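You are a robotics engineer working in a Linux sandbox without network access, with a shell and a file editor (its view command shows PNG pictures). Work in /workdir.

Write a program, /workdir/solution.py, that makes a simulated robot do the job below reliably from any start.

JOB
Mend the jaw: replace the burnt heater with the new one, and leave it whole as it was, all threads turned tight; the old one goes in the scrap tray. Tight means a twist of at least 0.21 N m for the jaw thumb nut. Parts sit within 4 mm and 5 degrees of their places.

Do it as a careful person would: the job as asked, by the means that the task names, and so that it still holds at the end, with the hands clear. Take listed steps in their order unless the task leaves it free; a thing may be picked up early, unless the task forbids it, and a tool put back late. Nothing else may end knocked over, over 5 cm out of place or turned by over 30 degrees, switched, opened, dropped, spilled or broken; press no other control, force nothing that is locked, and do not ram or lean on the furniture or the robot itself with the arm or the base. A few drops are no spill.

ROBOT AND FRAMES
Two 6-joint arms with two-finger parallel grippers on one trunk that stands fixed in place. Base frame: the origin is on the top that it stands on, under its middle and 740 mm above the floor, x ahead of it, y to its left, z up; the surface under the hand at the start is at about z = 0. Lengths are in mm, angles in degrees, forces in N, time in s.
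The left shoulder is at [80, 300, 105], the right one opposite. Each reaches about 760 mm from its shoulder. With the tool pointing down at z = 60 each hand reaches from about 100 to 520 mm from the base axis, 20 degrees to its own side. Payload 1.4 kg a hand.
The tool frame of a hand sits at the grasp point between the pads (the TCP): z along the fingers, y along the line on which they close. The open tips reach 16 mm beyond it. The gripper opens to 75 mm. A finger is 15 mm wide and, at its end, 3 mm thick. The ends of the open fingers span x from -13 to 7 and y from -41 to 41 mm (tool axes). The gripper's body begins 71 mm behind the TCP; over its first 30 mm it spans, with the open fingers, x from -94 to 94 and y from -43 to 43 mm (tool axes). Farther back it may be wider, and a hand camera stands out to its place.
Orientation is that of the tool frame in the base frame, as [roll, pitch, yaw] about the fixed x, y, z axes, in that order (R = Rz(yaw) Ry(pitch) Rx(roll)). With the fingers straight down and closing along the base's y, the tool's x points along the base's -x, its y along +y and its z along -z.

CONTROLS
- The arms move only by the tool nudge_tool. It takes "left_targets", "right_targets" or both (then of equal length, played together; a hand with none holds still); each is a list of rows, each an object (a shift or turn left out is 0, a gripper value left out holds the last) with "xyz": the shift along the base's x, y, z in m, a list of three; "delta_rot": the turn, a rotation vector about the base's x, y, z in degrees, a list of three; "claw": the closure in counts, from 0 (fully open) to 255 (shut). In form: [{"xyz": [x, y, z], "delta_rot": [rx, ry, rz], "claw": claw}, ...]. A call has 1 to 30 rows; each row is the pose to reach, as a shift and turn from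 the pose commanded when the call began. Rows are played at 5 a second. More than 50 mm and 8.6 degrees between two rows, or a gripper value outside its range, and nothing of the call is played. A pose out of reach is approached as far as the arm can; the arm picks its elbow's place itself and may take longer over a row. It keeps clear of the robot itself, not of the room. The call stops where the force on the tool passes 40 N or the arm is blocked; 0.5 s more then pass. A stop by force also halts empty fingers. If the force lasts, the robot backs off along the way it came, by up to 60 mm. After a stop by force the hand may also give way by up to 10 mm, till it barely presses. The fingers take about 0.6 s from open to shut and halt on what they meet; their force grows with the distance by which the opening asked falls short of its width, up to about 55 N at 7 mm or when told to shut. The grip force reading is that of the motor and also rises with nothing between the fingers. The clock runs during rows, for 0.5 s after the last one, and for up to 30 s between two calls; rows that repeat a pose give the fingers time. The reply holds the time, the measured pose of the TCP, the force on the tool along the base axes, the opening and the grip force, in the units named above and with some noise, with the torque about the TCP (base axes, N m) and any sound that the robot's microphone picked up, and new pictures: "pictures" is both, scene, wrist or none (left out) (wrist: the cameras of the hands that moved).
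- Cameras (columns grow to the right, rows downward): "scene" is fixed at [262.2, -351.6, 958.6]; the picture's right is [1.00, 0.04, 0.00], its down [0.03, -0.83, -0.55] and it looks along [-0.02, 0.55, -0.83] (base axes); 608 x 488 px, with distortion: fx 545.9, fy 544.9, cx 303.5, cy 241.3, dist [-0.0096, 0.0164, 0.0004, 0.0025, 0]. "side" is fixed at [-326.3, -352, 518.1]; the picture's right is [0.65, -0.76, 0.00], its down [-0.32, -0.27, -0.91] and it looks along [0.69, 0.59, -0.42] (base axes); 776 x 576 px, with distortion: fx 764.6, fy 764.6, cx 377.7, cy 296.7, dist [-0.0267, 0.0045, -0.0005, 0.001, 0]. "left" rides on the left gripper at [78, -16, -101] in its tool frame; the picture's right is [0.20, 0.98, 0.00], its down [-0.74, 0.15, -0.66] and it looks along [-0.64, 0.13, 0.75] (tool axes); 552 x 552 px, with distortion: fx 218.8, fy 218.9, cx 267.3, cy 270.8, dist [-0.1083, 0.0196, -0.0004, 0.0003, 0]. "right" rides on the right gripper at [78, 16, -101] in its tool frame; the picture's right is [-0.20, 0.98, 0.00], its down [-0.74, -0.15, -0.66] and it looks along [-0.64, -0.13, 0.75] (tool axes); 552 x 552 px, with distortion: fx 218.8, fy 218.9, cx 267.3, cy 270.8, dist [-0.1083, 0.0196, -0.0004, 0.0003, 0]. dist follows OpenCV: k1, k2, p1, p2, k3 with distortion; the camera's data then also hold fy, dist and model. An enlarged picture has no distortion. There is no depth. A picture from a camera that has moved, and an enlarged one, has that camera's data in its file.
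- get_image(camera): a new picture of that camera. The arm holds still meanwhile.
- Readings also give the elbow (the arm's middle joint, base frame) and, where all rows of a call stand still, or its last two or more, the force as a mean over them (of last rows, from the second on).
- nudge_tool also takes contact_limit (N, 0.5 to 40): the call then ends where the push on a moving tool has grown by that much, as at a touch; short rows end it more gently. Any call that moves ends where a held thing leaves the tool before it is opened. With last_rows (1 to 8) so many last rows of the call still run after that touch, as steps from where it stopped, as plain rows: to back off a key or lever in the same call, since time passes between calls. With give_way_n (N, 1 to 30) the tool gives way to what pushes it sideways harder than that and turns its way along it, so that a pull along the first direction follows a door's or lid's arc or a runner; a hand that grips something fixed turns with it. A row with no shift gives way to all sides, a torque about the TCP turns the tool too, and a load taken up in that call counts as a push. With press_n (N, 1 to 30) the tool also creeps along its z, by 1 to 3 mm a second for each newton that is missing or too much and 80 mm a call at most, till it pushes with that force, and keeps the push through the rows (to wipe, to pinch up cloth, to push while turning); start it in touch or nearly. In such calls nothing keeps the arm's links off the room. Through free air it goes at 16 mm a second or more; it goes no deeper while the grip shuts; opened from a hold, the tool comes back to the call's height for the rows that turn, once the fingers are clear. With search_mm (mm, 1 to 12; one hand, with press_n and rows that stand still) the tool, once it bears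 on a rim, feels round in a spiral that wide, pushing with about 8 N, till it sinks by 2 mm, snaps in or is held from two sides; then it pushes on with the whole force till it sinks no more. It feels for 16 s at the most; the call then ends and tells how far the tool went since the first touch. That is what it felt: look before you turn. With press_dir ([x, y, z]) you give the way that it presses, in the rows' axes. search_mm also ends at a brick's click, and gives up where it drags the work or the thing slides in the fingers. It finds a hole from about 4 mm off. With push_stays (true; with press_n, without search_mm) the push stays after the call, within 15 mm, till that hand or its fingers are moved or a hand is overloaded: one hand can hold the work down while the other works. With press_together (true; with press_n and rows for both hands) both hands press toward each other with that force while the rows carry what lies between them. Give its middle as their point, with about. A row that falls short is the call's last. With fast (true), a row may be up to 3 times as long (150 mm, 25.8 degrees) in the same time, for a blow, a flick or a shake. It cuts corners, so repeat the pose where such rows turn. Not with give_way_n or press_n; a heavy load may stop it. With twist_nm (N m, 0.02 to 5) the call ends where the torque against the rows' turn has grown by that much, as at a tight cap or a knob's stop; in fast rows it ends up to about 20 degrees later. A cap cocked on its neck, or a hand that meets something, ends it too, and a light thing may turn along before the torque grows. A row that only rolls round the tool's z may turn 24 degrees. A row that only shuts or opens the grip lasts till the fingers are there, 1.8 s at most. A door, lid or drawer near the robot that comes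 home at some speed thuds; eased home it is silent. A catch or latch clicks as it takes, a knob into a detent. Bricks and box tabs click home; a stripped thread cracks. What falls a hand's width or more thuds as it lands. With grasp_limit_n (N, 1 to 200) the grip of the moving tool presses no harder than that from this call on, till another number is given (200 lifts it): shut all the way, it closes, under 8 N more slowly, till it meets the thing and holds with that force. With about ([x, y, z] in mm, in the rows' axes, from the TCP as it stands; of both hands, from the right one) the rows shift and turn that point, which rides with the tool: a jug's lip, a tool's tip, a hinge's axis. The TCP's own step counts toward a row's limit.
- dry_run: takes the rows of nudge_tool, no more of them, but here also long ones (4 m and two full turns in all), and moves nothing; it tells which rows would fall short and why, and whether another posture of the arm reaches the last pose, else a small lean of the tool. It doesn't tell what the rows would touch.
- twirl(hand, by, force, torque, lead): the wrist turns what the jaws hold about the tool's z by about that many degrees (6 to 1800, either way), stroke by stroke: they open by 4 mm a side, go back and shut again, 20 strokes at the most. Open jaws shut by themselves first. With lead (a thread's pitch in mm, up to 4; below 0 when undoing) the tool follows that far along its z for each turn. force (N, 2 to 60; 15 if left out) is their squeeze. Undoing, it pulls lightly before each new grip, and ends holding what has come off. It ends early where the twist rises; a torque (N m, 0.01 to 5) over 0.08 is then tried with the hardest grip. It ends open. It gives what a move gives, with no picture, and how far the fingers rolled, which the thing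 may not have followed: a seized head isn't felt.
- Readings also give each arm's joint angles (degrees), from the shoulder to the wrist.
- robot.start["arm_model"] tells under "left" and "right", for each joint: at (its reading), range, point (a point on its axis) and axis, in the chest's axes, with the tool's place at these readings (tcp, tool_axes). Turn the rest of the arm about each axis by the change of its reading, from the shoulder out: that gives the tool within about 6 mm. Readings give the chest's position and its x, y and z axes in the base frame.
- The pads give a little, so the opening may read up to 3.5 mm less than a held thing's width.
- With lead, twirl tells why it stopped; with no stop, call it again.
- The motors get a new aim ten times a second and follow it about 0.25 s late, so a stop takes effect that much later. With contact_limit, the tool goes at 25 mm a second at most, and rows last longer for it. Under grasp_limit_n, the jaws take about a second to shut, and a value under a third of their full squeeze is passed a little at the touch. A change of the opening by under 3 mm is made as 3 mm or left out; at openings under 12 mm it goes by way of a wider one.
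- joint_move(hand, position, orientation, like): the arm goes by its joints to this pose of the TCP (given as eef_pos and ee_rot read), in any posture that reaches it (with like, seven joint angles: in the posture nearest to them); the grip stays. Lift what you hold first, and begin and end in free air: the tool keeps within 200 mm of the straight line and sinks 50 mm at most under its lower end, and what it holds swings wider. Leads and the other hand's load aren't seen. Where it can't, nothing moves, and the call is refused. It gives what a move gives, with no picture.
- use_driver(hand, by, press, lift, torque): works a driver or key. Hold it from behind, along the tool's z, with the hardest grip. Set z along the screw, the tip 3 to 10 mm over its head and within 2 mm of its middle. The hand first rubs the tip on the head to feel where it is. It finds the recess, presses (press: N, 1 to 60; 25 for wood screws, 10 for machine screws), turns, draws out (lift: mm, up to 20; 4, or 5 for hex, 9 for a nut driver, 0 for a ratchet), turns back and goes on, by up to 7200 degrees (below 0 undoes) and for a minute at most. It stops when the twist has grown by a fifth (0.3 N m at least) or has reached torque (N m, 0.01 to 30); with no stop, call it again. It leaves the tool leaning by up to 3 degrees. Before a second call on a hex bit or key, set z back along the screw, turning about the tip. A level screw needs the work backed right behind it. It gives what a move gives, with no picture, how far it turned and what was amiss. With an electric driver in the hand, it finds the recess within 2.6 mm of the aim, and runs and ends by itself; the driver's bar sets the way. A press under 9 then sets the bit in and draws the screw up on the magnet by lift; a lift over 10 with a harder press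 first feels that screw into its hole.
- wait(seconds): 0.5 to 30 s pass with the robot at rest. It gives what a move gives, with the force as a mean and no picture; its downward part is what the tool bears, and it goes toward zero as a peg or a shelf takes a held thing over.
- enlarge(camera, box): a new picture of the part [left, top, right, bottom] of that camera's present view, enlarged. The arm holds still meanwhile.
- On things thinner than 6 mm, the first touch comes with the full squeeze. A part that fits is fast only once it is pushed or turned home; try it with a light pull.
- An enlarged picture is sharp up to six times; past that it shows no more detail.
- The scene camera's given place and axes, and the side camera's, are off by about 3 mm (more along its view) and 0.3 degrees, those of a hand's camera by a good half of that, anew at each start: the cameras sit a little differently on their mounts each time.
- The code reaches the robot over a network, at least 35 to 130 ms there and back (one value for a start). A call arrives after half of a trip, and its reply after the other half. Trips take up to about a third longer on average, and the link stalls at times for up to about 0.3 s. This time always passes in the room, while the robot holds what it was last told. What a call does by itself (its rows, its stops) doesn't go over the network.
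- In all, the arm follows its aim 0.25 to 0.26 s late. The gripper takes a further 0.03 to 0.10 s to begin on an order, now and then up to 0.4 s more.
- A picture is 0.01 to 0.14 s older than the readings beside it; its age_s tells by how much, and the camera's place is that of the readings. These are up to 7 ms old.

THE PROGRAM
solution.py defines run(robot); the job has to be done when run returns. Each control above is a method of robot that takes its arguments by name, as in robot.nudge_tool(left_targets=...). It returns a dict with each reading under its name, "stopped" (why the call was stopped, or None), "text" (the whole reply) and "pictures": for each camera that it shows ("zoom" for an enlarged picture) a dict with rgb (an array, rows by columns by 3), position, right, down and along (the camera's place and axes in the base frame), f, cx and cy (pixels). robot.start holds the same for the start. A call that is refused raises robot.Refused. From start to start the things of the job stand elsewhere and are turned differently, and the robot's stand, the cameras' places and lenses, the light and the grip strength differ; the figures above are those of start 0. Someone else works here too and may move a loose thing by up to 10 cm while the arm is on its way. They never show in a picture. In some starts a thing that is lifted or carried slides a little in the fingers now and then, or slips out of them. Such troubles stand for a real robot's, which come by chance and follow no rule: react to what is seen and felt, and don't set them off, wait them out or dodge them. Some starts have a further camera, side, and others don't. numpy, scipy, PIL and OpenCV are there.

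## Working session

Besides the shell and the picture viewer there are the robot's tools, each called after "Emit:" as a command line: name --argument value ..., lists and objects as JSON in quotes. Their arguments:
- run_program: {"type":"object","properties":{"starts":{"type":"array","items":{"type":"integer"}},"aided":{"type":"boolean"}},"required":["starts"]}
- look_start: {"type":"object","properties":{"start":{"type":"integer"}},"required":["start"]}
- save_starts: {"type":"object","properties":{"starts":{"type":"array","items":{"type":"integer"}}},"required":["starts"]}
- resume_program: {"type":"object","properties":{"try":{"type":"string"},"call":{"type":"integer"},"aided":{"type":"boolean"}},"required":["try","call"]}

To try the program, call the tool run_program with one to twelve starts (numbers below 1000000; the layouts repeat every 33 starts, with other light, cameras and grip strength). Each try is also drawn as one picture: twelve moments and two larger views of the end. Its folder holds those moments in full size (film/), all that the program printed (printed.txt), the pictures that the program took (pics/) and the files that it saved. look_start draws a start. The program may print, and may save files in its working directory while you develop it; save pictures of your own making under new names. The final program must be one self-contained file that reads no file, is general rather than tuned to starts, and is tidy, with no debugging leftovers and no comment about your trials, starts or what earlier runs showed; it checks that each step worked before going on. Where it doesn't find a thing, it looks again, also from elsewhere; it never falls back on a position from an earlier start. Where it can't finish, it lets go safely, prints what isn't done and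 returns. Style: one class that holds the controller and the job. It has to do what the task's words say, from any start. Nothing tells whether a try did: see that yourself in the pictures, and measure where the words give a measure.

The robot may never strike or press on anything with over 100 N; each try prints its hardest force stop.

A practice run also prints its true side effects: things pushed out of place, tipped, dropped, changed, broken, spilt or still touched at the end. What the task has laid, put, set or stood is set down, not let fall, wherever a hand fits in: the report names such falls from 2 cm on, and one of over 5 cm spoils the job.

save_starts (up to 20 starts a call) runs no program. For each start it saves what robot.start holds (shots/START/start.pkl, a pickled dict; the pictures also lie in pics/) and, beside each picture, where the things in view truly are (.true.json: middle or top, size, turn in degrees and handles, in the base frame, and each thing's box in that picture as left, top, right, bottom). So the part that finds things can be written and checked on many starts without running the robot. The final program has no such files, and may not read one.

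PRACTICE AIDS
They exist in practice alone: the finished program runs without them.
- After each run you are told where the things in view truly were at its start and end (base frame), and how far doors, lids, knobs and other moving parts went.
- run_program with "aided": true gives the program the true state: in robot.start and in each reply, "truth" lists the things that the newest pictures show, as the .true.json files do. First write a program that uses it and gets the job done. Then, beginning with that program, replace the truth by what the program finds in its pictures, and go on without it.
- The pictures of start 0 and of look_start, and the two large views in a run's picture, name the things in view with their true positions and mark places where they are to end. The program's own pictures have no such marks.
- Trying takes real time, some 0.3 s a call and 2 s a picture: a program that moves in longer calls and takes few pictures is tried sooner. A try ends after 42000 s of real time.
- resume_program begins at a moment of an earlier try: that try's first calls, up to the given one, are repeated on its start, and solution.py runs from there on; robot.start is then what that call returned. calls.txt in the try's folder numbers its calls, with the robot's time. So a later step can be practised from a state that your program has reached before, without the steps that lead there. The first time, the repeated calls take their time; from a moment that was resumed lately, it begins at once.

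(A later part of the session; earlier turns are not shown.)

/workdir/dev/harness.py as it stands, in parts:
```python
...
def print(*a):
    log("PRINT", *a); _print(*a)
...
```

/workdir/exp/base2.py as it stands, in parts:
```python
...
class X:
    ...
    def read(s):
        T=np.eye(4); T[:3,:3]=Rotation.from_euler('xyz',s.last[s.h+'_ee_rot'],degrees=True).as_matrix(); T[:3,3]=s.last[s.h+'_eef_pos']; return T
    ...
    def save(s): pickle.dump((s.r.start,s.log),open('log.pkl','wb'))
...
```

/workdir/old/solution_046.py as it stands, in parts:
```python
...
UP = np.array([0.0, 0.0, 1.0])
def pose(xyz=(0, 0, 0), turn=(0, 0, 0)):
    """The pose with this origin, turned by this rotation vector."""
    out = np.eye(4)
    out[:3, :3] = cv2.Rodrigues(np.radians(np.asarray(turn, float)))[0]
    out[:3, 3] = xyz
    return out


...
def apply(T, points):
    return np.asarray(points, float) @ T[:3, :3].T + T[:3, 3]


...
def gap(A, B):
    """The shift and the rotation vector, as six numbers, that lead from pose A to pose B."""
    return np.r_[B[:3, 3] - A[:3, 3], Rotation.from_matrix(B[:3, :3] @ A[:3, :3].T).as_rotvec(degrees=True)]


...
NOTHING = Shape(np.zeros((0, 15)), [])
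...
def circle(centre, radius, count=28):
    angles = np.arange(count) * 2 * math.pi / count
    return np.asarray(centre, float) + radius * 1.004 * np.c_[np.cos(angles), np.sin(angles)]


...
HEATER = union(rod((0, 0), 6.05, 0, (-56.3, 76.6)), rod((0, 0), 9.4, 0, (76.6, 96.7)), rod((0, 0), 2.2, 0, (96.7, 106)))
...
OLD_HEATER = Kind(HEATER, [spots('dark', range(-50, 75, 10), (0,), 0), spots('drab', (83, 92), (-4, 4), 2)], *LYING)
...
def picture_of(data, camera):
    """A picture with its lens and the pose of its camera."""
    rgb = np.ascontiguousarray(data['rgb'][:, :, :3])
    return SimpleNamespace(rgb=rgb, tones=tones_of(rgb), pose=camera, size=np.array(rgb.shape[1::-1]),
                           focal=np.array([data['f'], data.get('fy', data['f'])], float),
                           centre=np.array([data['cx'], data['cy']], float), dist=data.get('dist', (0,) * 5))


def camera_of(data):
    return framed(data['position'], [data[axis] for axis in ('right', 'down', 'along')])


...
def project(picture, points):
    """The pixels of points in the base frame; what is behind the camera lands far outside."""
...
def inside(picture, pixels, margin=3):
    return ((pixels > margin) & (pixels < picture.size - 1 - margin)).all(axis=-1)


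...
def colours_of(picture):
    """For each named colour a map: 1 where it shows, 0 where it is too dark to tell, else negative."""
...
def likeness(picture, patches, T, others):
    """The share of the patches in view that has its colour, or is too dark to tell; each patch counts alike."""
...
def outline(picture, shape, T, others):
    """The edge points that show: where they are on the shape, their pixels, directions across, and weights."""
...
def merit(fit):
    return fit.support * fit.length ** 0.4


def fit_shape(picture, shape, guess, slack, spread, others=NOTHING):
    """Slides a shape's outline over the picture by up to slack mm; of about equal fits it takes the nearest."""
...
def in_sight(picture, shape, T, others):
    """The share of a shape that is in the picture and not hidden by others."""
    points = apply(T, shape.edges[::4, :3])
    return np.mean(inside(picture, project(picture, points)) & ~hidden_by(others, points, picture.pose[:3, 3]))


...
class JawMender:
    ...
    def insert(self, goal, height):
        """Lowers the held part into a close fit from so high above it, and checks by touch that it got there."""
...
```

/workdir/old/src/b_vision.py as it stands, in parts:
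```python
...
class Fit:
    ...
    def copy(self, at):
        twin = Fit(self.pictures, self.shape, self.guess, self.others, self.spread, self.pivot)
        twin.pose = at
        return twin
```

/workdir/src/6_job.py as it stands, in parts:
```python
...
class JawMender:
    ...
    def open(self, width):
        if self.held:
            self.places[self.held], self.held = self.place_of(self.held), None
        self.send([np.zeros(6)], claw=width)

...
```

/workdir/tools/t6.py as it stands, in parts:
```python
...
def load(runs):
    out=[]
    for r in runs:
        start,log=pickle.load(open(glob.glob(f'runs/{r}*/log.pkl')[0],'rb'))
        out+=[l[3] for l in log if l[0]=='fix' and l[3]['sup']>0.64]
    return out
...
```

```bash
cd /workdir && sed -n 335,356p runs/046_start112/calls.txt; ls runs/046_start112/pics | grep png | awk -F_ '$1>=335 && $1<=362' ; for s in 105 107; do grep -n get_image runs/046_start$s/calls.txt | sed -n 5,14p | tr '\n' ';'; echo; done
```

```text
335 412.6 s wait
336 412.6 s enlarge
337 419.4 s nudge_tool
338 425.2 s nudge_tool
339 426.3 s wait
340 426.3 s enlarge
341 428.3 s nudge_tool
342 429.4 s wait
343 429.4 s enlarge
344 434.9 s nudge_tool
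345 435.8 s nudge_tool
346 437.6 s nudge_tool
347 438.7 s wait
348 438.7 s enlarge
349 439.7 s nudge_tool
350 441.3 s nudge_tool
351 444.5 s nudge_tool
352 445.5 s wait
353 445.6 s get_image
354 447.5 s wait
355 447.5 s enlarge
356 448.0 s get_image
335_zoom.png
337_zoom.png
348_zoom.png
353_zoom.png
357_zoom.png
360_zoom.png
27:27 25.0 s get_image;36:36 32.6 s get_image;41:41 35.3 s get_image;46:46 38.9 s get_image;51:51 42.2 s get_image;60:60 49.3 s get_image;69:69 57.1 s get_image;74:74 60.2 s get_image;83:83 69.4 s get_image;393:393 491.4 s get_image;
19:19 19.9 s get_image;21:21 21.8 s get_image;26:26 25.3 s get_image;32:32 31.5 s get_image;39:39 37.3 s get_image;40:40 38.5 s get_image;45:45 45.4 s get_image;54:54 52.8 s get_image;55:55 54.1 s get_image;62:62 64.4 s get_image;
```

```bash
cd /workdir && ls runs/046_start112/pics | grep png | awk -F_ '$1>=355 && $1<=500' | tr '\n' ' '; python3 - <<'EOF'
import glob
from PIL import Image, ImageDraw
fs=sorted(f for f in glob.glob('runs/046_start112/pics/*.png') if 348<=int(f.split('/')[-1].split('_')[0])<=385)[:12]
W=400
im=Image.new('RGB',(W*4,W*3))
for i,f in enumerate(fs):
    a=Image.open(f).convert('RGB'); a.thumbnail((W,W)); ImageDraw.Draw(a).text((3,3),f.split('/')[-1],fill='yellow'); im.paste(a,(i%4*W,i//4*W))
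im.save('view/m1.png')
EOF
```

```text
357_zoom.png 360_zoom.png 365_zoom.png 367_zoom.png 375_zoom.png 380_zoom.png 383_zoom.png 388_zoom.png 393_left.png 395_zoom.png 396_scene.png 397_zoom.png 398_zoom.png 399_zoom.png 400_zoom.png 401_side.png 402_zoom.png 403_zoom.png 404_zoom.png 405_zoom.png 408_zoom.png 410_left.png 412_zoom.png 414_zoom.png 416_zoom.png 418_zoom.png 419_scene.png 420_zoom.png 421_zoom.png 422_zoom.png 423_zoom.png 424_side.png 425_zoom.png 426_zoom.png 427_zoom.png 428_zoom.png 432_zoom.png 434_left.png 436_zoom.png 438_zoom.png 440_zoom.png 442_zoom.png 443_scene.png 444_zoom.png 445_zoom.png 446_zoom.png 447_zoom.png 448_side.png 449_zoom.png 450_zoom.png 451_zoom.png 452_zoom.png 458_left.png 460_zoom.png 461_scene.png 462_zoom.png 463_zoom.png 464_zoom.png 465_zoom.png 466_side.png 467_zoom.png 468_zoom.png 469_zoom.png 470_zoom.png 474_zoom.png 476_left.png 478_zoom.png 480_zoom.png 482_zoom.png 483_scene.png 484_zoom.png 485_zoom.png 486_zoom.png 487_zoom.png 488_side.png 489_zoom.png 490_zoom.png 491_zoom.png 492_zoom.png 496_zoom.png 498_left.png 500_zoom.png 
```

View /workdir/view/m1.png

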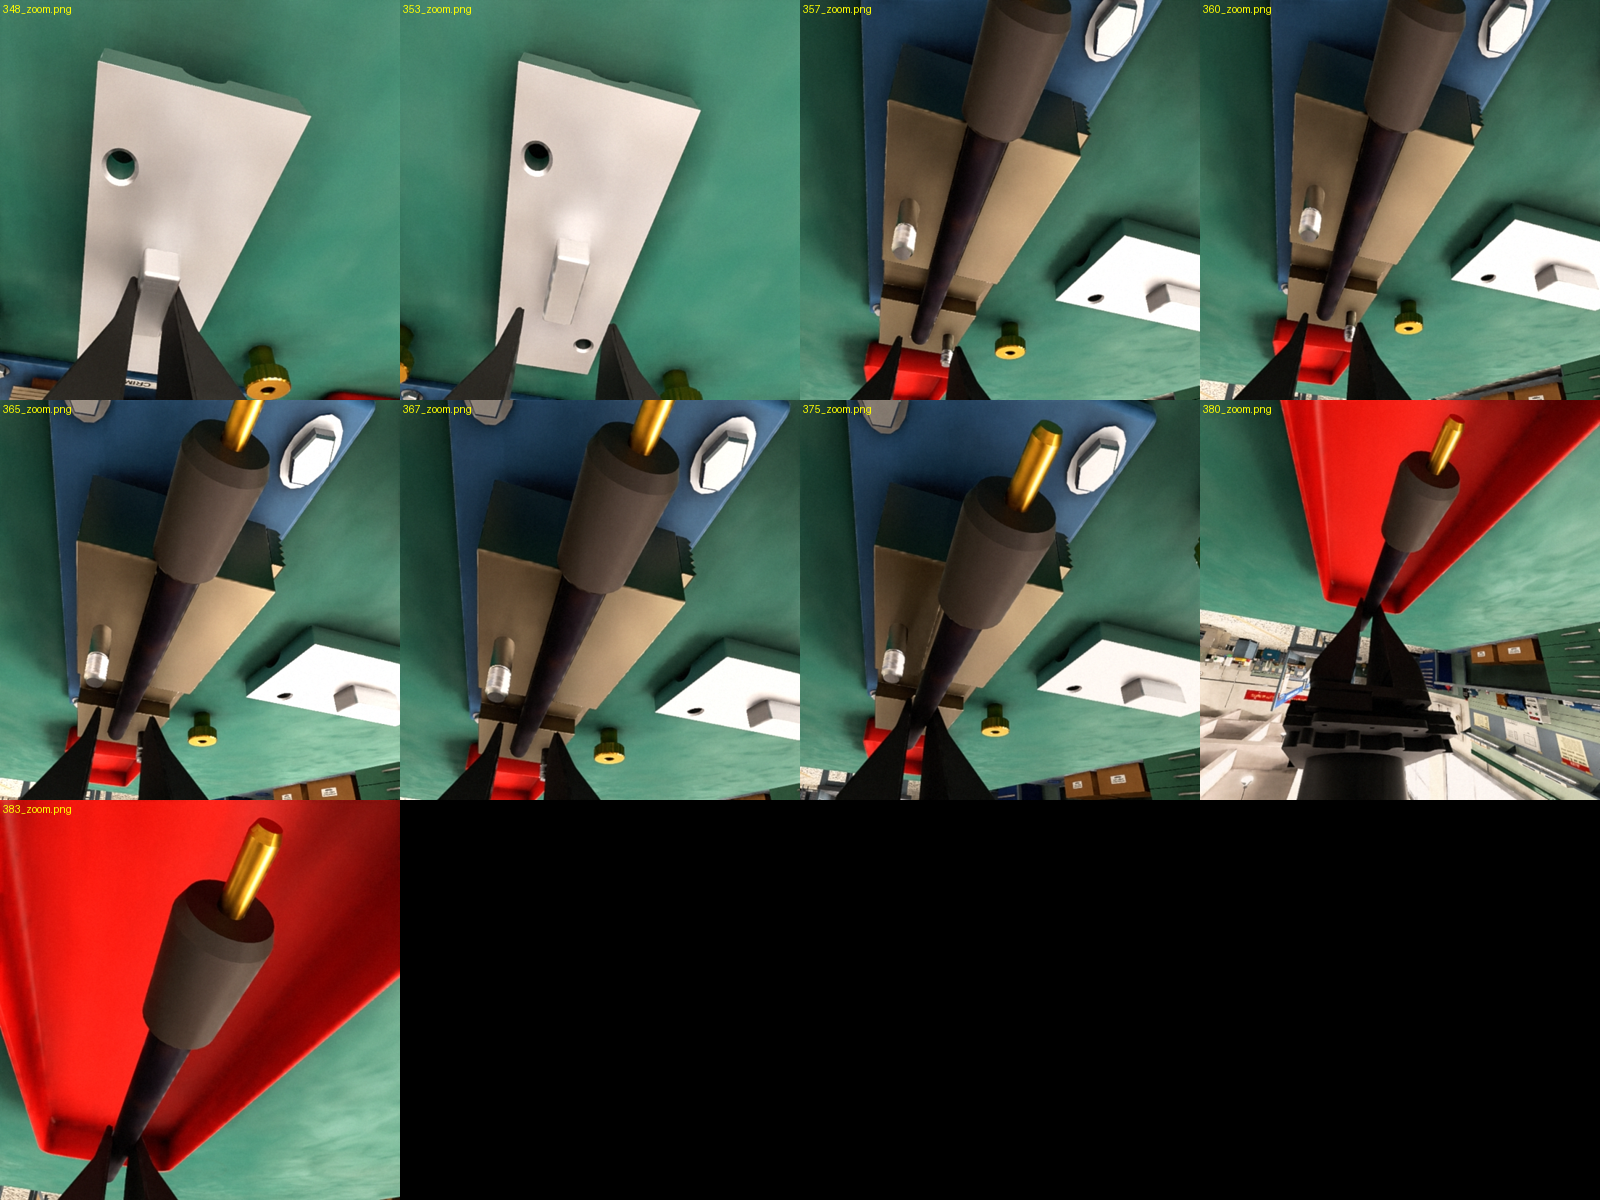

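```bash
cd /workdir && python3 - <<'EOF'
import glob
from PIL import Image, ImageDraw
fs=['runs/046_start112/pics/388_zoom.png']
for s in (105,107):
    allf=sorted(glob.glob(f'runs/046_start{s}/pics/*.png'))
    k=next(i for i,f in enumerate(allf) if f.endswith('_left.png') and int(f.split('/')[-1].split('_')[0])>300)
    fs.append(allf[k-1])
W=520
im=Image.new('RGB',(W*3,W))
for i,f in enumerate(fs):
    a=Image.open(f).convert('RGB'); a=a.resize((W,W*a.size[1]//a.size[0])); ImageDraw.Draw(a).text((3,3),f,fill='yellow'); im.paste(a,(i*W,0))
im.save('view/m1.png')
EOF
sed -n 1,400p src/4_vision.py
```

```text
# ------------------------------------------------------------------------------------------------ pictures

# support is the share of the visible outline that lies on edges in the picture, length how much of it shows,
# and firm the inverse covariance of the shift and turn in the shape's own axes.
Fit = namedtuple('Fit', 'pose support length firm')
CELL = 4  # the mesh, in mm, on which places are tried
LEVELS = range(0, 144, CELL)


def picture_of(data, camera):
    """A picture with its lens and the pose of its camera."""
    rgb = np.ascontiguousarray(data['rgb'][:, :, :3])
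    return SimpleNamespace(rgb=rgb, tones=tones_of(rgb), pose=camera, size=np.array(rgb.shape[1::-1]),
                           focal=np.array([data['f'], data.get('fy', data['f'])], float),
                           centre=np.array([data['cx'], data['cy']], float), dist=data.get('dist', (0,) * 5))


def camera_of(data):
    return framed(data['position'], [data[axis] for axis in ('right', 'down', 'along')])


def tones_of(rgb):
    return np.log(cv2.GaussianBlur(rgb.astype(np.float32), (0, 0), 0.7) + 50)


def shrunk(picture, factor):
    size = np.round(picture.size / factor).astype(int)
    rgb, scale = cv2.resize(picture.rgb, tuple(size), interpolation=cv2.INTER_AREA), size / picture.size
    return SimpleNamespace(rgb=rgb, tones=tones_of(rgb), pose=picture.pose, size=size, focal=picture.focal * scale,
                           centre=(picture.centre + 0.5) * scale - 0.5, dist=picture.dist)


def project(picture, points):
    """The pixels of points in the base frame; what is behind the camera lands far outside."""
    points = apply(inv(picture.pose), points)
    flat = points[..., :2] / np.maximum(points[..., 2:], 1e-3)
    x, y = flat[..., 0], flat[..., 1]
    k1, k2, p1, p2, k3 = picture.dist
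    r2 = np.minimum(x * x + y * y, 6)
    skew = np.stack([2 * p1 * x * y + p2 * (r2 + 2 * x * x), p1 * (r2 + 2 * y * y) + 2 * p2 * x * y], axis=-1)
    bent = flat * (1 + r2 * (k1 + r2 * (k2 + r2 * k3)))[..., None] + np.clip(skew, -0.1, 0.1)
    return np.clip(bent * picture.focal + picture.centre, -1e4, 1e4)


def inside(picture, pixels, margin=3):
    return ((pixels > margin) & (pixels < picture.size - 1 - margin)).all(axis=-1)


def sample(image, pixels, border=cv2.BORDER_REPLICATE):
    return cv2.remap(image, pixels.astype(np.float32), None, cv2.INTER_LINEAR, borderMode=border)


def colours_of(picture):
    """For each named colour a map: 1 where it shows, 0 where it is too dark to tell, else negative."""
    hue, saturation, value = cv2.split(cv2.cvtColor(cv2.GaussianBlur(picture.rgb, (0, 0), 0.6), cv2.COLOR_RGB2HSV))
    dark = value < 45
    shown = {'table': (hue > 55) & (hue < 96) & (saturation > 55) & (value > 30),
             'blue': (hue > 96) & (hue < 128) & (saturation > 90) & (value > 30),
             'red': ((hue < 7) | (hue > 170)) & (saturation > 140) & ~dark,
             'brass': (hue > 7) & (hue < 56) & (saturation > np.where(hue < 33, 145, 190)) & (value > 22),
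             'pale': (saturation < 85) & (value > 95),
             'drab': (hue < 45) & (saturation < 140) & (value > 15) & (value < 135),
             'dark': (value < 70) & ((hue < 45) | (hue > 110) | (value < 25))}
    return {name: np.where(mask, 1, np.where(dark, 0, -0.5)).astype(np.float32) for name, mask in shown.items()}


def resting(relief, rim, feet, turns):
    """For a thing turned in one of these ways over each inner cell of a relief: the lowest way, and its height."""
    side = len(relief) - 2 * rim
    heights = np.array([reduce(np.maximum, (relief[i:i + side, j:j + side] - drop for i, j, drop in cells))
                        for cells in (np.round(apply(turn, feet) / (CELL, CELL, 1)).astype(np.int16) + np.int16(
                            [rim, rim, 0]) for turn in turns)])
    return heights.argmin(axis=0), heights.min(axis=0)


def colours_above(picture, table, names):
    """For each named colour, how it shows at each of the LEVELS over a mesh of points on the table."""
    colours = colours_of(picture)
    layers = [project(picture, table + z * UP).astype(np.float32) for z in LEVELS]
    return {name: np.dstack([sample(cv2.blur(colours[name], (3, 3)), pixels, cv2.BORDER_CONSTANT) for pixels in layers])
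            for name in names}


def scan(picture, kind, things, middle, reach, highest):
    """Where round middle a thing's colours match best, as it would rest on the table or on the things, with scores."""
    patches = [(colour, apply(kind.ways[0], points)) for colour, points in kind.patches + kind.border]
    rim = int(max(np.abs(points[:, :2]).max() for _, points in patches) * 1.5 / CELL) + 1
    line = np.arange(-(reach // CELL) - rim, reach // CELL + rim + 1) * CELL
    table, side = lattice(line + middle[0], line + middle[1], 0), len(line)
    relief = np.maximum(300 - free_run(things, table + 300 * UP, table), 0).reshape(side, side).astype(np.int16)
    table = table.reshape(side, side, 3)
    shown = colours_above(picture, table, {colour for colour, _ in patches})
    if 'table' in shown:  # next to other things, any colour but the thing's own will do for its border
        crowded = cv2.dilate(np.uint8((relief > 0) & (relief < 70)), np.ones((15, 15))) > 0
        shown['table'][crowded] = np.maximum(shown['table'][crowded], -shown[patches[0][0]][crowded])
    cells = np.mgrid[rim:side - rim, rim:side - rim]
    best, poses = np.full(cells[0].shape, -9.0), np.zeros((*cells[0].shape, 4, 4))
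    for yaw in range(0, 360, 6):
        turns = np.array([pose(turn=yaw * UP) @ pose(turn=tilt) for tilt in kind.tilts])
        tilt, height = resting(relief, rim, kind.feet, turns)
        start = (cells[0] * side + cells[1]) * len(LEVELS) + np.minimum(height + CELL // 2, highest) // CELL
        score = np.linalg.norm(kind.tilts, axis=1)[tilt] / -300 - 2 * (height > highest)
        for colour, points in patches:
            offsets = np.round(np.einsum('tij,pj->pti', turns[:, :3, :3], points) / CELL).astype(int)
            for offset in offsets @ (side * len(LEVELS), len(LEVELS), 1):
                score += shown[colour].take(start + offset[tilt]) / (len(points) * len(patches))
        better = score > best
        best[better], poses[better] = score[better], turns[tilt[better]]
        poses[better, 2, 3] = height[better]
    far = np.hypot(*(cells - side // 2)) * CELL / reach if highest else 0
    for _ in range(6 if highest else 4):
        i, j = np.unravel_index((best - far ** 2 / 2).argmax(), best.shape)
        yield best[i, j], pose(table[i + rim, j + rim]) @ poses[i, j]
        cv2.circle(best, (int(j), int(i)), max(rim // 4, 5), -9, -1)


def likeness(picture, patches, T, others):
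    """The share of the patches in view that has its colour, or is too dark to tell; each patch counts alike."""
    colours, alike, seen = colours_of(picture), 0, 0
    for colour, points in patches:
        points = apply(T, points)
        pixels = project(picture, points)
        pixels = pixels[inside(picture, pixels) & ~hidden_by(others, points, picture.pose[:3, 3])].astype(int)
        alike += np.sum(colours[colour][pixels[:, 1], pixels[:, 0]] >= 0) / len(points)
        seen += len(pixels) / len(points)
    return alike / seen if seen else 1.0


def outline(picture, shape, T, others):
    """The edge points that show: where they are on the shape, their pixels, directions across, and weights."""
    eye, rows = apply(inv(T), picture.pose[:3, 3]), shape.edges
    front1, front2 = (((eye - rows[:, :3]) * rows[:, k:k + 3]).sum(1) > 0 for k in (6, 9))
    rows = rows[((front1 != front2) | (front1 & (rows[:, 12] > 0))) & (rows[:, 13] > 0)]
    rows = rows[inside(picture, project(picture, apply(T, rows[:, :3])))]
    rows = rows[~hidden_by(others, apply(T, rows[:, :3]), picture.pose[:3, 3])]
    rows = rows[~hidden_by(shape, rows[:, :3], eye)]
    pixels = project(picture, apply(T, rows[:, :3]))
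    along = project(picture, apply(T, rows[:, :3] + rows[:, 3:6] * rows[:, 14:])) - pixels
    length = np.linalg.norm(along, axis=1) + 1e-9
    return rows[:, :3], pixels, along[:, ::-1] * (1, -1) / length[:, None], rows[:, 13] * np.minimum(length, 6) / 4


def colour_steps(picture, pixels, across, reach):
    """Offsets and strengths of the steps in colour on short lines across an outline."""
    offsets = np.arange(-reach - 2, reach + 3)
    lines = pixels[:, None] + offsets[None, :, None] * across[:, None]
    profile = sum(sample(picture.tones, lines + k * across[:, None, ::-1] * (1, -1)) for k in (-1.5, 0, 1.5)) / 3
    slope = np.linalg.norm(profile[:, 2:] - profile[:, :-2], axis=2)
    before, here, after = slope[:, :-2], slope[:, 1:-1], slope[:, 2:]
    peak = (here >= before) & (here > after)
    exact = offsets[2:-2] + np.where(peak, 0.5 * (before - after) / np.minimum(before - 2 * here + after, -1e-9), 0)
    return exact, np.where(peak, here ** 2 / (here ** 2 + 0.15 ** 2), 0)


def ridges_of(picture):
    """For each of eight directions, a blurred map of the edges that face that way."""
    smooth = cv2.GaussianBlur(picture.tones, (0, 0), 0.8)
    dx, dy = (cv2.Sobel(smooth, cv2.CV_32F, *order, scale=0.25) for order in ((1, 0), (0, 1)))
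    xx, yy, xy = (dx * dx).sum(2), (dy * dy).sum(2), (dx * dy).sum(2)
    strength = (xx + yy) / (cv2.GaussianBlur(xx + yy, (0, 0), 2.5) * 2 + 0.12 ** 2)
    angle = np.arctan2(2 * xy, xx - yy)
    ridges = np.array([cv2.GaussianBlur(strength * np.exp(4 * (np.cos(angle - k * math.pi / 4) - 1)), (0, 0), 1.6)
                       for k in range(8)])
    return ridges - 0.6 * ridges.mean(axis=0)


def refine(picture, shape, T, guess, spread, others, widths=(4, 3, 2, 1.4, 1, 1)):
    """Draws a shape from pose T onto the nearest edges; spread is how far from guess it may be, in its own axes."""
    middle, spread = pose(middle_of(shape)), np.asarray(spread, float)
    for width in widths:
        points, pixels, across, weight = outline(picture, shape, T, others)
        if len(points) < 8:
            return Fit(T, 0.0, 0.0, np.diag(spread ** -2))
        offset, strength = colour_steps(picture, pixels, across, int(3 * width + 1))
        nudged = (T @ middle @ pose(*np.split(step, 2)) @ inv(middle) for step in np.eye(6) / 100)
        slopes = np.stack([((project(picture, apply(U, points)) - pixels) * across).sum(1) * 100 for U in nudged], 1)
        away, step, rows = gap(np.eye(4), inv(guess @ middle) @ T @ middle), np.zeros(6), np.arange(len(points))
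        for _ in range(6):
            match = strength * np.exp(-0.5 * ((offset - (slopes @ step)[:, None]) / width) ** 2)
            best = match.argmax(axis=1)
            trust = weight * match[rows, best] / (4 * width ** 2)
            firm = slopes.T @ (slopes * trust[:, None]) + np.diag(spread ** -2)
            step = np.linalg.solve(firm, slopes.T @ (trust * offset[rows, best]) - away / spread ** 2)
        T = T @ middle @ pose(*np.split(step, 2)) @ inv(middle)
    return Fit(T, float(weight @ match[rows, best] / weight.sum()), weight.sum(), firm)


def merit(fit):
    return fit.support * fit.length ** 0.4


def fit_shape(picture, shape, guess, slack, spread, others=NOTHING):
    """Slides a shape's outline over the picture by up to slack mm; of about equal fits it takes the nearest."""
    eye, middle = picture.pose[:3, 3], apply(guess, middle_of(shape))
    view = (middle - eye) / norm(middle - eye)
    per_mm = picture.focal[0] / max((middle - eye) @ picture.pose[:3, 2], 30)
    coarse = shrunk(picture, np.clip(slack * per_mm / 16, 1, 3))
    per_mm *= coarse.size[0] / picture.size[0]
    reach = int(slack * per_mm) + 2
    points, _, across, weight = (part[::len(part) // 350 + 1] for part in outline(coarse, shape, guess, others))
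    ridges = np.pad(ridges_of(coarse), ((0, 0), (2 * reach,) * 2, (2 * reach,) * 2))
    ways = np.round(np.arctan2(across[:, 1], across[:, 0]) * 8 / math.pi).astype(int) % 8
    places = []
    for turn, depth in itertools.product((0, -3, 3) if slack > 9 else (0,), (0, -0.5, 0.5) if len(points) else ()):
        trial = pose(middle + view * depth * slack, view * turn) @ pose(-middle) @ guess
        corners = np.clip(project(coarse, apply(trial, points)).round().astype(int) + reach,
                          0, coarse.size + 2 * reach - 1)
        score = sum(w * ridges[k, v:v + 2 * reach + 1, u:u + 2 * reach + 1]
                    for (u, v), k, w in zip(corners, ways, weight))
        tops = sorted(np.argwhere(score == cv2.dilate(score, np.ones((7, 7)))), key=lambda top: -score[tuple(top)])
        places += [(score[v, u], pose(picture.pose[:3, :2] @ (u - reach, v - reach) / per_mm) @ trial)
                   for v, u in tops[:2]]
    starts = [guess] + [trial for _, trial in sorted(places, key=lambda place: -place[0])[:3]]
    fits = [refine(coarse, shape, T, guess, spread, others, (3, 2, 1.4, 1)) for T in starts]
    fits = [refine(picture, shape, fit.pose, guess, spread, others, (2.5, 1.6, 1, 1))
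            for fit in fits if merit(fit) >= 0.8 * max(map(merit, fits))]
    return max(fits, key=lambda fit: merit(fit) * (1 - 0.12 * norm(apply(fit.pose, middle_of(shape)) - middle) / slack))


def fit_lying(picture, shape, place, ways, slack, spread, others):
    """The best fit of a shape that lies at a place in one of these ways; spread is in the axes of the place."""
    fits = ((fit_shape(picture, placed(shape, way), place, slack, spread, others), way) for way in ways)
    return max((fit._replace(pose=fit.pose @ way) for fit, way in fits), key=merit)


def on_table(picture, shape, T):
    """Slides a small thing that is about on the table along the line of sight, as its size tells its depth poorly."""
    ray, height = picture.pose[:3, 3] - apply(T, middle_of(shape)), lowest(shape, T)
    return pose(-height * ray * ray[2] / (ray[2] ** 2 + 0.1 * ray @ ray)) @ T if height < 4 else T


def in_sight(picture, shape, T, others):
    """The share of a shape that is in the picture and not hidden by others."""
    points = apply(T, shape.edges[::4, :3])
    return np.mean(inside(picture, project(picture, points)) & ~hidden_by(others, points, picture.pose[:3, 3]))


def convincing(picture, kind, fit, others, share):
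    """Whether a fitted thing has its edges and colours in the picture, and this share of it is in sight."""
    return (fit.support > kind.faint and in_sight(picture, kind.shape, fit.pose, others) > share
            and likeness(picture, kind.patches, fit.pose, others) > 0.55)


def zoom_box(picture, shape, T, slack):
    """The part of a picture that holds the shape and some room round it, or None if it is out of view."""
    points = apply(T, shape.edges[::4, :3])
    pixels = project(picture, points)
    keep = inside(picture, pixels)
    if keep.mean() < 0.25:
        return None
    per_mm = picture.focal[0] / np.linalg.norm(points[keep] - picture.pose[:3, 3], axis=1)[:, None]
    low, high = (pixels[keep] - slack * per_mm - 4).min(axis=0), (pixels[keep] + slack * per_mm + 4).max(axis=0)
    half = np.minimum(max((high - low).max() / 2, 60 * per_mm.mean(), 45), picture.size / 2)
    middle = np.clip((low + high) / 2, half, picture.size - half)
    return [int(side) for side in (*(middle - half), *(middle + half))]
```

View /workdir/view/m1.png

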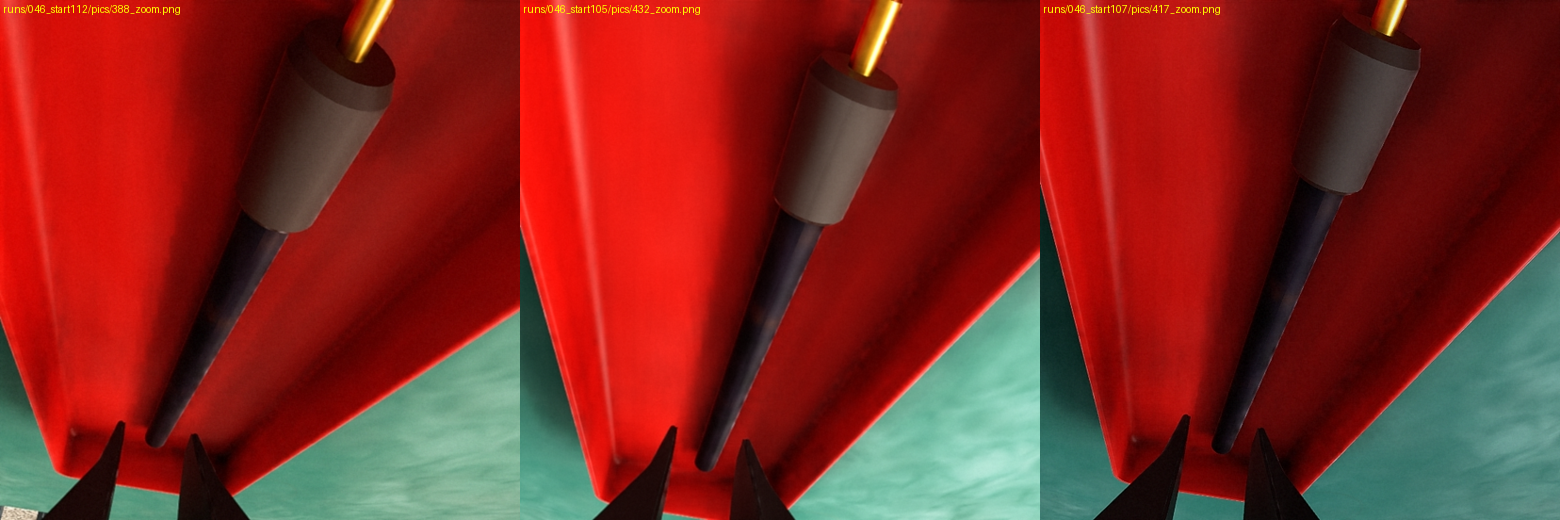

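```bash
cd /workdir && cat dev/s_all.py && ./mk all - 0 4
```

```text
def script(job, checkpoint):
    k = [0]
    def wrap(name):
        inner = getattr(job, name)
        def call(*a):
            if DEV.depth: return inner(*a)
            n = k[0]; k[0] += 1
            if FIRST <= n <= LAST:
                log('==', n, name, *[getattr(x, '__name__', x) for x in a]); DEV.depth = 1
                try: out = inner(*a)
                finally: DEV.depth = 0
                checkpoint(n + 1); return out
        setattr(job, name, call)
    DEV.depth = 0
    for name in ('survey', 'persist', 'withdraw'): wrap(name)
    job.mend()
    print('all done')
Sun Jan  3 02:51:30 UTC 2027
```

Emit:
run_program --starts '[105,107,112]'

```text
start 105: the program ran to its end; ended at 484 s after 380 calls; force stops 0; side effects: none; picture: runs/047_start105/film.png
truly, at the start (base frame, mm): new heater middle [101.0, -25.0, 26.0], turned -45.0 degrees; clamp bar middle [286.0, 138.0, 65.0], turned -135.0 degrees; jaw thumb nut middle [304.0, 184.0, 79.0], turned -135.0 degrees; jaw thumb nut middle [269.0, 92.0, 79.0], turned -135.0 degrees; burnt heater middle [268.0, 120.0, 50.0], turned -34.0 degrees; scrap tray top [470.0, 336.0, 4.0], turned -133.0 degrees; scrap tray middle [470.0, 336.0, 18.0], turned -133.0 degrees; leaflet middle [461.0, -65.0, 133.0], turned -135.0 degrees
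truly, at the end (base frame, mm): new heater middle [101.0, -25.0, 26.0], turned -45.0 degrees; clamp bar middle [296.0, 385.0, 15.0], turned 134.0 degrees; jaw thumb nut middle [287.0, 265.0, 15.0], turned 18.0 degrees; jaw thumb nut middle [158.0, 139.0, 15.0], turned 15.0 degrees; burnt heater middle [465.0, 334.0, 12.0], turned -49.0 degrees; scrap tray top [470.0, 336.0, 4.0], turned -133.0 degrees; scrap tray middle [470.0, 336.0, 18.0], turned -133.0 degrees; leaflet middle [461.0, -65.0, 133.0], turned -135.0 degrees
leaflet foot 168.00000000000006
The jaw is mended.
all done
calls 380 pics 124 clock 484.0 real 567

start 107: the program ran to its end; ended at 498 s after 389 calls; force stops 0; side effects: none; picture: runs/047_start107/film.png
truly, at the start (base frame, mm): new heater middle [172.0, 45.0, 26.0], turned -45.0 degrees; clamp bar middle [357.0, 209.0, 65.0], turned -135.0 degrees; jaw thumb nut middle [375.0, 255.0, 79.0], turned -135.0 degrees; jaw thumb nut middle [339.0, 163.0, 79.0], turned -135.0 degrees; burnt heater middle [339.0, 190.0, 50.0], turned -34.0 degrees; scrap tray middle [541.0, 407.0, 18.0], turned -133.0 degrees; leaflet middle [560.0, 34.0, 133.0], turned -130.0 degrees
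truly, at the end (base frame, mm): new heater middle [172.0, 45.0, 26.0], turned -45.0 degrees; clamp bar middle [241.0, 326.0, 15.0], turned 135.0 degrees; jaw thumb nut middle [358.0, 334.0, 15.0], turned 5.0 degrees; jaw thumb nut middle [245.0, 202.0, 15.0], turned -9.0 degrees; burnt heater middle [544.0, 405.0, 12.0], turned 140.0 degrees; scrap tray top [541.0, 407.0, 4.0], turned -133.0 degrees; scrap tray middle [541.0, 407.0, 18.0], turned -133.0 degrees; leaflet middle [560.0, 34.0, 133.0], turned -130.0 degrees
leaflet foot 159.99999999999997
the first nut slipped from the fingers
The jaw is mended.
all done
calls 389 pics 127 clock 497.7 real 574

start 112: the program ran to its end; ended at 440 s after 351 calls; force stops 0; side effects: none; picture: runs/047_start112/film.png
truly, at the start (base frame, mm): new heater middle [172.0, 45.0, 26.0], turned -45.0 degrees; clamp bar middle [357.0, 209.0, 65.0], turned -135.0 degrees; jaw thumb nut middle [375.0, 255.0, 79.0], turned -135.0 degrees; jaw thumb nut middle [339.0, 163.0, 79.0], turned -135.0 degrees; burnt heater middle [339.0, 190.0, 50.0], turned -34.0 degrees; scrap tray top [541.0, 407.0, 4.0], turned -133.0 degrees; scrap tray middle [541.0, 407.0, 18.0], turned -133.0 degrees; leaflet middle [531.0, 8.0, 133.0], turned -131.0 degrees
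truly, at the end (base frame, mm): new heater middle [172.0, 45.0, 26.0], turned -45.0 degrees; clamp bar middle [237.0, 326.0, 15.0], turned 135.0 degrees; jaw thumb nut middle [357.0, 336.0, 15.0], turned 12.0 degrees; jaw thumb nut middle [228.0, 207.0, 15.0], turned -5.0 degrees; burnt heater middle [541.0, 407.0, 12.0], turned -55.0 degrees; scrap tray top [541.0, 407.0, 4.0], turned -133.0 degrees; scrap tray middle [541.0, 407.0, 18.0], turned -133.0 degrees; leaflet middle [531.0, 8.0, 133.0], turned -131.0 degrees
leaflet foot 156.00000000000003
The jaw is mended.
all done
calls 351 pics 106 clock 440.0 real 503
```

```bash
cd /workdir && cp old/solution_046.py solution.py; for s in 105 107 112; do echo == $s; sed -n '/== 4/,$p' runs/047_start$s/trace.txt | grep -v "scan \|cand \|rank " | cut -c1-230 | tail -22; done; cat runs/046_start112/pics/388_zoom.json
```

```text
== 105
    27 rows [89.64 91.26 22.95 -2.25  0.63  1.29]   -> #366 t462.3 J[-131.9    -3.51   95.16] z[-19.68  -0.47] yaw -179.4 F[-0.1, -0.1, -1.3] Tz 0.02 w11.8 g45.4
    27 rows [107.97 105.28 -18.14  -1.77  -0.87   1.31]   -> #367 t468.4 J[-289.14   -7.02   72.7 ] z[-19.79  -0.68] yaw -178.2 F[-1.5, -0.2, -1.8] Tz 0.05 w11.8 g45.0
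    2 rows [ 3.56  3.26 -0.6  -0.17  0.01  0.11]   -> #368 t469.3 J[-294.28   -6.56   71.88] z[-19.68  -0.54] yaw -177.9 F[-2.1, -0.7, -1.1] Tz -0.01 w11.8 g45.0
  measure tray True [fit 109 sup 0.87 len 183 d [-10.38  -2.65  -9.    -0.17   0.21   0.03]] like 1.00 shows 0.62 J [-264.7   -11.78   -9.      0.42   -0.05 -177.98] 
 > best_of
 < goal J[-262.  -12.    6.] yaw 2 slant 0
 > set_down 39
 > travel
    way z [72 72 58 52]
    5 rows [-10.6   -2.31 -20.77  -0.05   0.43  -0.16]   -> #371 t472.3 J[-284.08  -12.72   51.66] z[-19.1   -0.54] yaw -178.4 F[0.0, 0.1, -0.5] Tz 0.01 w11.8 g45.1
 > hold_over 39 3
  measure burnt heater True [fit 110 sup 0.52 len 271 d [-0.38  0.09 -0.14 -0.21  0.2   0.02]] like 1.00 shows 0.90 J [-288.62  -13.21   44.17    0.01   -0.89    1.74] in hand [-1.88  0.29  8.6 ]
 > lower 15
    27 rows [  1.93   0.46 -53.83   0.51  -0.43   0.24]  {'contact_limit': 6} -> #374 t478.9 J[-284.58  -11.18   12.05] z[-19.46  -0.31] yaw -178.5 F[-1.4, 1.0, 0.9] Tz 0.02 w11.8 g44.7 stopped in row 23 (left hand): the force on 
 < short -0.78
 > let_go
    1 rows [0. 0. 0. 0. 0. 0.] claw 28  -> #375 t479.9 J[-285.56  -11.05   12.53] z[-19.74  -0.41] yaw -178.5 F[-1.4, -0.6, 0.4] Tz 0.02 w27.8 g0.1
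    5 rows [-0.47  0.01 29.93 -0.    0.01  0.  ]   -> #376 t481.5 J[-286.06  -10.59   39.87] z[-19.56  -0.58] yaw -178.5 F[-0.3, 0.3, -1.0] Tz 0.03 w27.8 g0.0
  measure burnt heater True [fit 111 sup 0.54 len 283 d [-1.69  1.23 -0.01 -0.02  0.01 -0.77]] like 1.00 shows 1.00 J [-288.94  -13.64    4.58    0.2    -0.44    0.83] 
  measure tray True [fit 112 sup 0.90 len 180 d [ 3.44  0.62 -0.2  -0.24  0.25 -0.06]] like 0.93 shows 0.56 J [-267.57   -9.79   -9.2     0.95   -0.08 -178.04] 
PRINT The jaw is mended.
PRINT all done
== 107
    27 rows [102.16 114.1   25.41   1.11  -0.56   0.87]   -> #375 t476.2 J[-148.03   -4.36   98.93] z[-19.93  -0.1 ] yaw -179.4 F[-1.1, 0.0, -1.6] Tz 0.02 w11.5 g50.9
    27 rows [ 99.63 111.94 -24.66   0.64  -0.02   1.02]   -> #376 t482.2 J[-296.62   -9.4    75.24] z[-19.76  -0.69] yaw -178.1 F[-2.4, -1.0, -1.6] Tz -0.01 w11.5 g50.3
  measure tray True [fit 105 sup 0.94 len 187 d [-0.03  0.79 -2.43  0.09 -0.07  0.37]] like 1.00 shows 0.63 J [-273.85   -9.57   -2.43   -0.17   -0.02 -177.9 ] 
 > best_of
 < goal J[-271.   -9.   12.] yaw 2 slant 0
 > set_down 39
 > travel
    way z [75 75 68 61]
    4 rows [ -0.13   1.05 -14.52   0.12  -0.17   0.19]   -> #379 t485.0 J[-295.72  -11.68   56.29] z[-19.27  -1.03] yaw -178.1 F[3.4, 0.6, -0.7] Tz 0.0 w11.5 g50.4
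    1 rows [ 1.66 -0.05  4.58  0.25 -0.78  0.14]   -> #380 t485.8 J[-296.84  -10.32   62.12] z[-20.15  -0.49] yaw -178.1 F[-2.0, -0.7, -1.2] Tz 0.02 w11.5 g50.8
 > hold_over 39 3
  measure burnt heater True [fit 106 sup 0.58 len 251 d [ 0.01  0.12 -0.11 -0.18  0.16 -0.08]] like 1.00 shows 0.88 J [-298.86  -10.4    52.45    0.21    0.08    1.92] in hand [ 1.74  0.2  10.  ]
 > lower 15
    27 rows [  1.07   0.27 -53.41   0.16   0.13   0.18]  {'contact_limit': 6} -> #383 t492.5 J[-295.27   -9.9    20.4 ] z[-19.86  -0.6 ] yaw -178.2 F[-2.7, 0.1, -0.3] Tz -0.01 w11.2 g50.4 stopped in row 24 (left hand): the force o
 < short -1.7
 > let_go
    1 rows [0. 0. 0. 0. 0. 0.] claw 28  -> #384 t493.5 J[-295.96   -8.79   19.98] z[-20.33  -0.43] yaw -178.3 F[2.0, 0.1, 1.8] Tz 0.02 w28.3 g0.2
    6 rows [-0.72 -0.07 30.    0.   -0.    0.  ]   -> #385 t495.3 J[-297.28   -7.82   49.9 ] z[-20.62  -0.24] yaw -178.3 F[-2.1, 0.1, -1.0] Tz -0.01 w28.3 g0.0
  measure burnt heater True [fit 107 sup 0.59 len 279 d [ 3.71 -1.1  -0.07 -0.1   0.09  0.47]] like 1.00 shows 0.97 J [-298.93   -6.75   10.35    0.04   -0.37    2.27] 
  measure tray True [fit 108 sup 0.95 len 175 d [-0.6  -1.22  0.08  0.07 -0.05 -0.05]] like 0.96 shows 0.56 J [-272.56   -9.14   -2.34   -0.3    -0.04 -177.95] 
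PRINT The jaw is mended.
PRINT all done
== 112
    27 rows [103.57 106.96 -26.21  -0.77  -1.24   0.55]   -> #337 t424.1 J[-294.84   -8.71   72.85] z[-29.23   0.04] yaw -178.7 F[-0.9, 0.2, -1.7] Tz 0.01 w11.5 g51.6
    1 rows [-3.14 -0.53 -1.35  0.12  1.01  0.11]   -> #338 t424.8 J[-292.31   -9.86   71.16] z[-28.46  -0.4 ] yaw -178.8 F[-1.3, -0.4, -0.9] Tz -0.02 w11.5 g51.9
  measure tray True [fit 94 sup 0.91 len 163 d [-0.76 -1.06 -2.79 -0.04  0.06  0.15]] like 1.00 shows 0.61 J [-269.85   -9.66   -2.79   -0.01   -0.07    2.04] 
 > best_of
 < goal J[-267.  -10.   12.] yaw 2 slant 0
 > set_down 39
 > travel
    way z [71 71 67 58]
    5 rows [ -1.19  -0.51 -13.55   0.35   0.06   0.38]   -> #341 t427.8 J[-288.57  -11.74   56.2 ] z[-28.02  -1.14] yaw -178.5 F[-0.5, -0.7, -1.2] Tz -0.01 w11.5 g52.2
    1 rows [ 2.81  0.79  1.15  0.2  -0.79  0.01]   -> #342 t428.6 J[-290.9   -10.08   56.06] z[-28.62  -0.74] yaw -178.5 F[0.4, -0.1, -1.9] Tz -0.01 w11.5 g51.8
 > hold_over 39 3
  measure burnt heater True [fit 95 sup 0.47 len 298 d [-0.2   0.03 -0.17 -0.26  0.24 -0.16]] like 1.00 shows 0.86 J [-294.58  -10.44   49.07    0.02   -0.43    1.84] in hand [0.34 0.27 7.99]
 > lower 15
    27 rows [  0.27   0.28 -52.52   0.29  -0.22   0.19]  {'contact_limit': 6} -> #345 t435.1 J[-291.39   -9.09   19.88] z[-29.05  -0.64] yaw -178.4 F[1.2, 0.4, 3.2] Tz 0.02 w11.5 g51.9 stopped in row 23 (left hand): the force on t
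 < short 1.13
 > let_go
    1 rows [0. 0. 0. 0. 0. 0.] claw 28  -> #346 t436.1 J[-292.67   -8.49   19.5 ] z[-29.39  -0.34] yaw -178.4 F[-0.5, -0.1, 1.1] Tz -0.02 w27.6 g0.1
    5 rows [-0.3   0.18 30.03 -0.   -0.   -0.  ]   -> #347 t437.6 J[-292.39   -8.65   45.55] z[-29.3   -0.44] yaw -178.3 F[-0.3, -0.5, -1.1] Tz -0.01 w27.6 g0.1
  measure burnt heater True [fit 96 sup 0.48 len 292 d [ 0.76  2.06 -0.04 -0.07  0.06 -0.5 ]] like 0.88 shows 0.98 J [-297.14  -10.34   12.78    0.21   -0.03    1.45] 
  measure tray True [fit 97 sup 0.91 len 155 d [ 0.21 -0.03  0.73 -0.03  0.05  0.12]] like 0.93 shows 0.57 J [-269.98   -9.49   -2.06   -0.03   -0.13    2.16] 
PRINT The jaw is mended.
PRINT all done
{"position": [490.1, 324.5, 96.5], "right": [-0.8312, 0.5518, -0.0688], "down": [0.1468, 0.3373, 0.9299], "along": [0.5363, 0.7628, -0.3613], "f": 349.8, "cx": 161.6, "cy": 506.2, "age_s": 0.021}
```

```bash
cd /workdir && cat > dev/t_tray.py <<'EOF'
import sys, json, glob
sys.path.insert(0,'/workdir')
exec(open('/workdir/old/solution_046.py').read())
from PIL import Image
np.set_printoptions(precision=2, suppress=True, linewidth=200)
outs=[]
for f in ['runs/046_start112/pics/388_zoom','runs/046_start105/pics/432_zoom','runs/046_start107/pics/417_zoom']:
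    d=json.load(open(f+'.json')); d['rgb']=np.array(Image.open(f+'.png').convert('RGB'))
    pic=picture_of(d,camera_of(d))
    fwd=pic.pose[:3,2].copy(); 
    best=None
    for dist in (70,90,110):
        for yaw in (-140,-135,-130):
            at=pic.pose[:3,3]+np.array([math.cos(math.radians(45)),math.sin(math.radians(45)),0])*dist; at[2]=pic.pose[2,3]-80
            fit=fit_shape(pic,HEATER,pose(at,yaw*UP),25,(20,20,10,0.02,4,6))
            if best is None or merit(fit)>merit(best): best=fit
    print(f,'sup',best.support,'len',best.length,'like',likeness(pic,OLD_HEATER.patches,best.pose,NOTHING),'sight',in_sight(pic,HEATER,best.pose,NOTHING),gap(np.eye(4),best.pose))
    cols=colours_of(pic); hsv=cv2.cvtColor(cv2.GaussianBlur(pic.rgb,(0,0),0.6),cv2.COLOR_RGB2HSV)
    im=pic.rgb.copy()
    for c,pts in OLD_HEATER.patches:
        px=project(pic,apply(best.pose,pts)).astype(int); px=px[inside(pic,px)]
        print('  ',c,cols[c][px[:,1],px[:,0]],hsv[px[:,1],px[:,0]].tolist())
        for p in px: cv2.circle(im,tuple(map(int,p)),2,(0,255,255),-1)
    for p in outline(pic,HEATER,best.pose,NOTHING)[1]: cv2.circle(im,tuple(map(int,p)),1,(0,255,0),-1)
    outs.append(cv2.resize(im,(520,520)))
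Image.fromarray(np.hstack(outs)).save('view/m1.png')
EOF
python3 dev/t_tray.py
```

```text
runs/046_start112/pics/388_zoom sup 0.28847005000385534 len 271.5860699573112 like 0.875 sight 0.9474969474969475 [ 548.98  420.83   16.7    -6.11   -2.53 -133.55]
   dark [1. 1. 1. 1. 1. 1. 1. 1. 1. 1. 1. 1. 1.] [[179, 155, 33], [177, 143, 34], [177, 155, 33], [175, 135, 32], [178, 138, 24], [176, 151, 27], [173, 158, 21], [174, 142, 18], [0, 137, 13], [173, 164, 14], [168, 170, 15], [170, 146, 21], [174, 159, 16]]
   drab [ 1.  -0.5  1.   0. ] [[10, 91, 90], [4, 194, 50], [7, 119, 71], [3, 216, 39]]
runs/046_start105/pics/432_zoom sup 0.39839324371840856 len 215.86941810969205 like 0.05405405405405406 sight 0.8095238095238095 [ 523.79  329.99   36.62    5.26    2.45 -130.08]
   dark [ 1.  -0.5 -0.5 -0.5 -0.5 -0.5 -0.5 -0.5 -0.5 -0.5 -0.5 -0.5] [[2, 167, 29], [0, 227, 100], [0, 247, 153], [1, 243, 196], [1, 244, 224], [1, 243, 229], [1, 244, 215], [1, 246, 206], [1, 248, 206], [1, 248, 216], [1, 248, 226], [1, 246, 245]]
   drab [-0.5 -0.5] [[1, 247, 240], [1, 246, 243]]
runs/046_start107/pics/417_zoom sup 0.6255169615202775 len 226.42819419992273 like 0.75 sight 0.9010989010989011 [ 554.65  427.91   18.69    1.96    0.7  -133.46]
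   dark [1. 1. 1. 1. 1. 1. 1. 1. 1. 1. 1. 1. 1.] [[158, 128, 16], [159, 137, 13], [159, 119, 15], [150, 93, 11], [150, 96, 16], [146, 119, 15], [140, 90, 17], [156, 85, 15], [150, 51, 15], [168, 133, 25], [154, 85, 21], [144, 111, 23], [6, 60, 60]]
   drab [ 1.  -0.5 -0.5  0. ] [[5, 40, 76], [4, 143, 48], [0, 219, 71], [179, 243, 44]]
```

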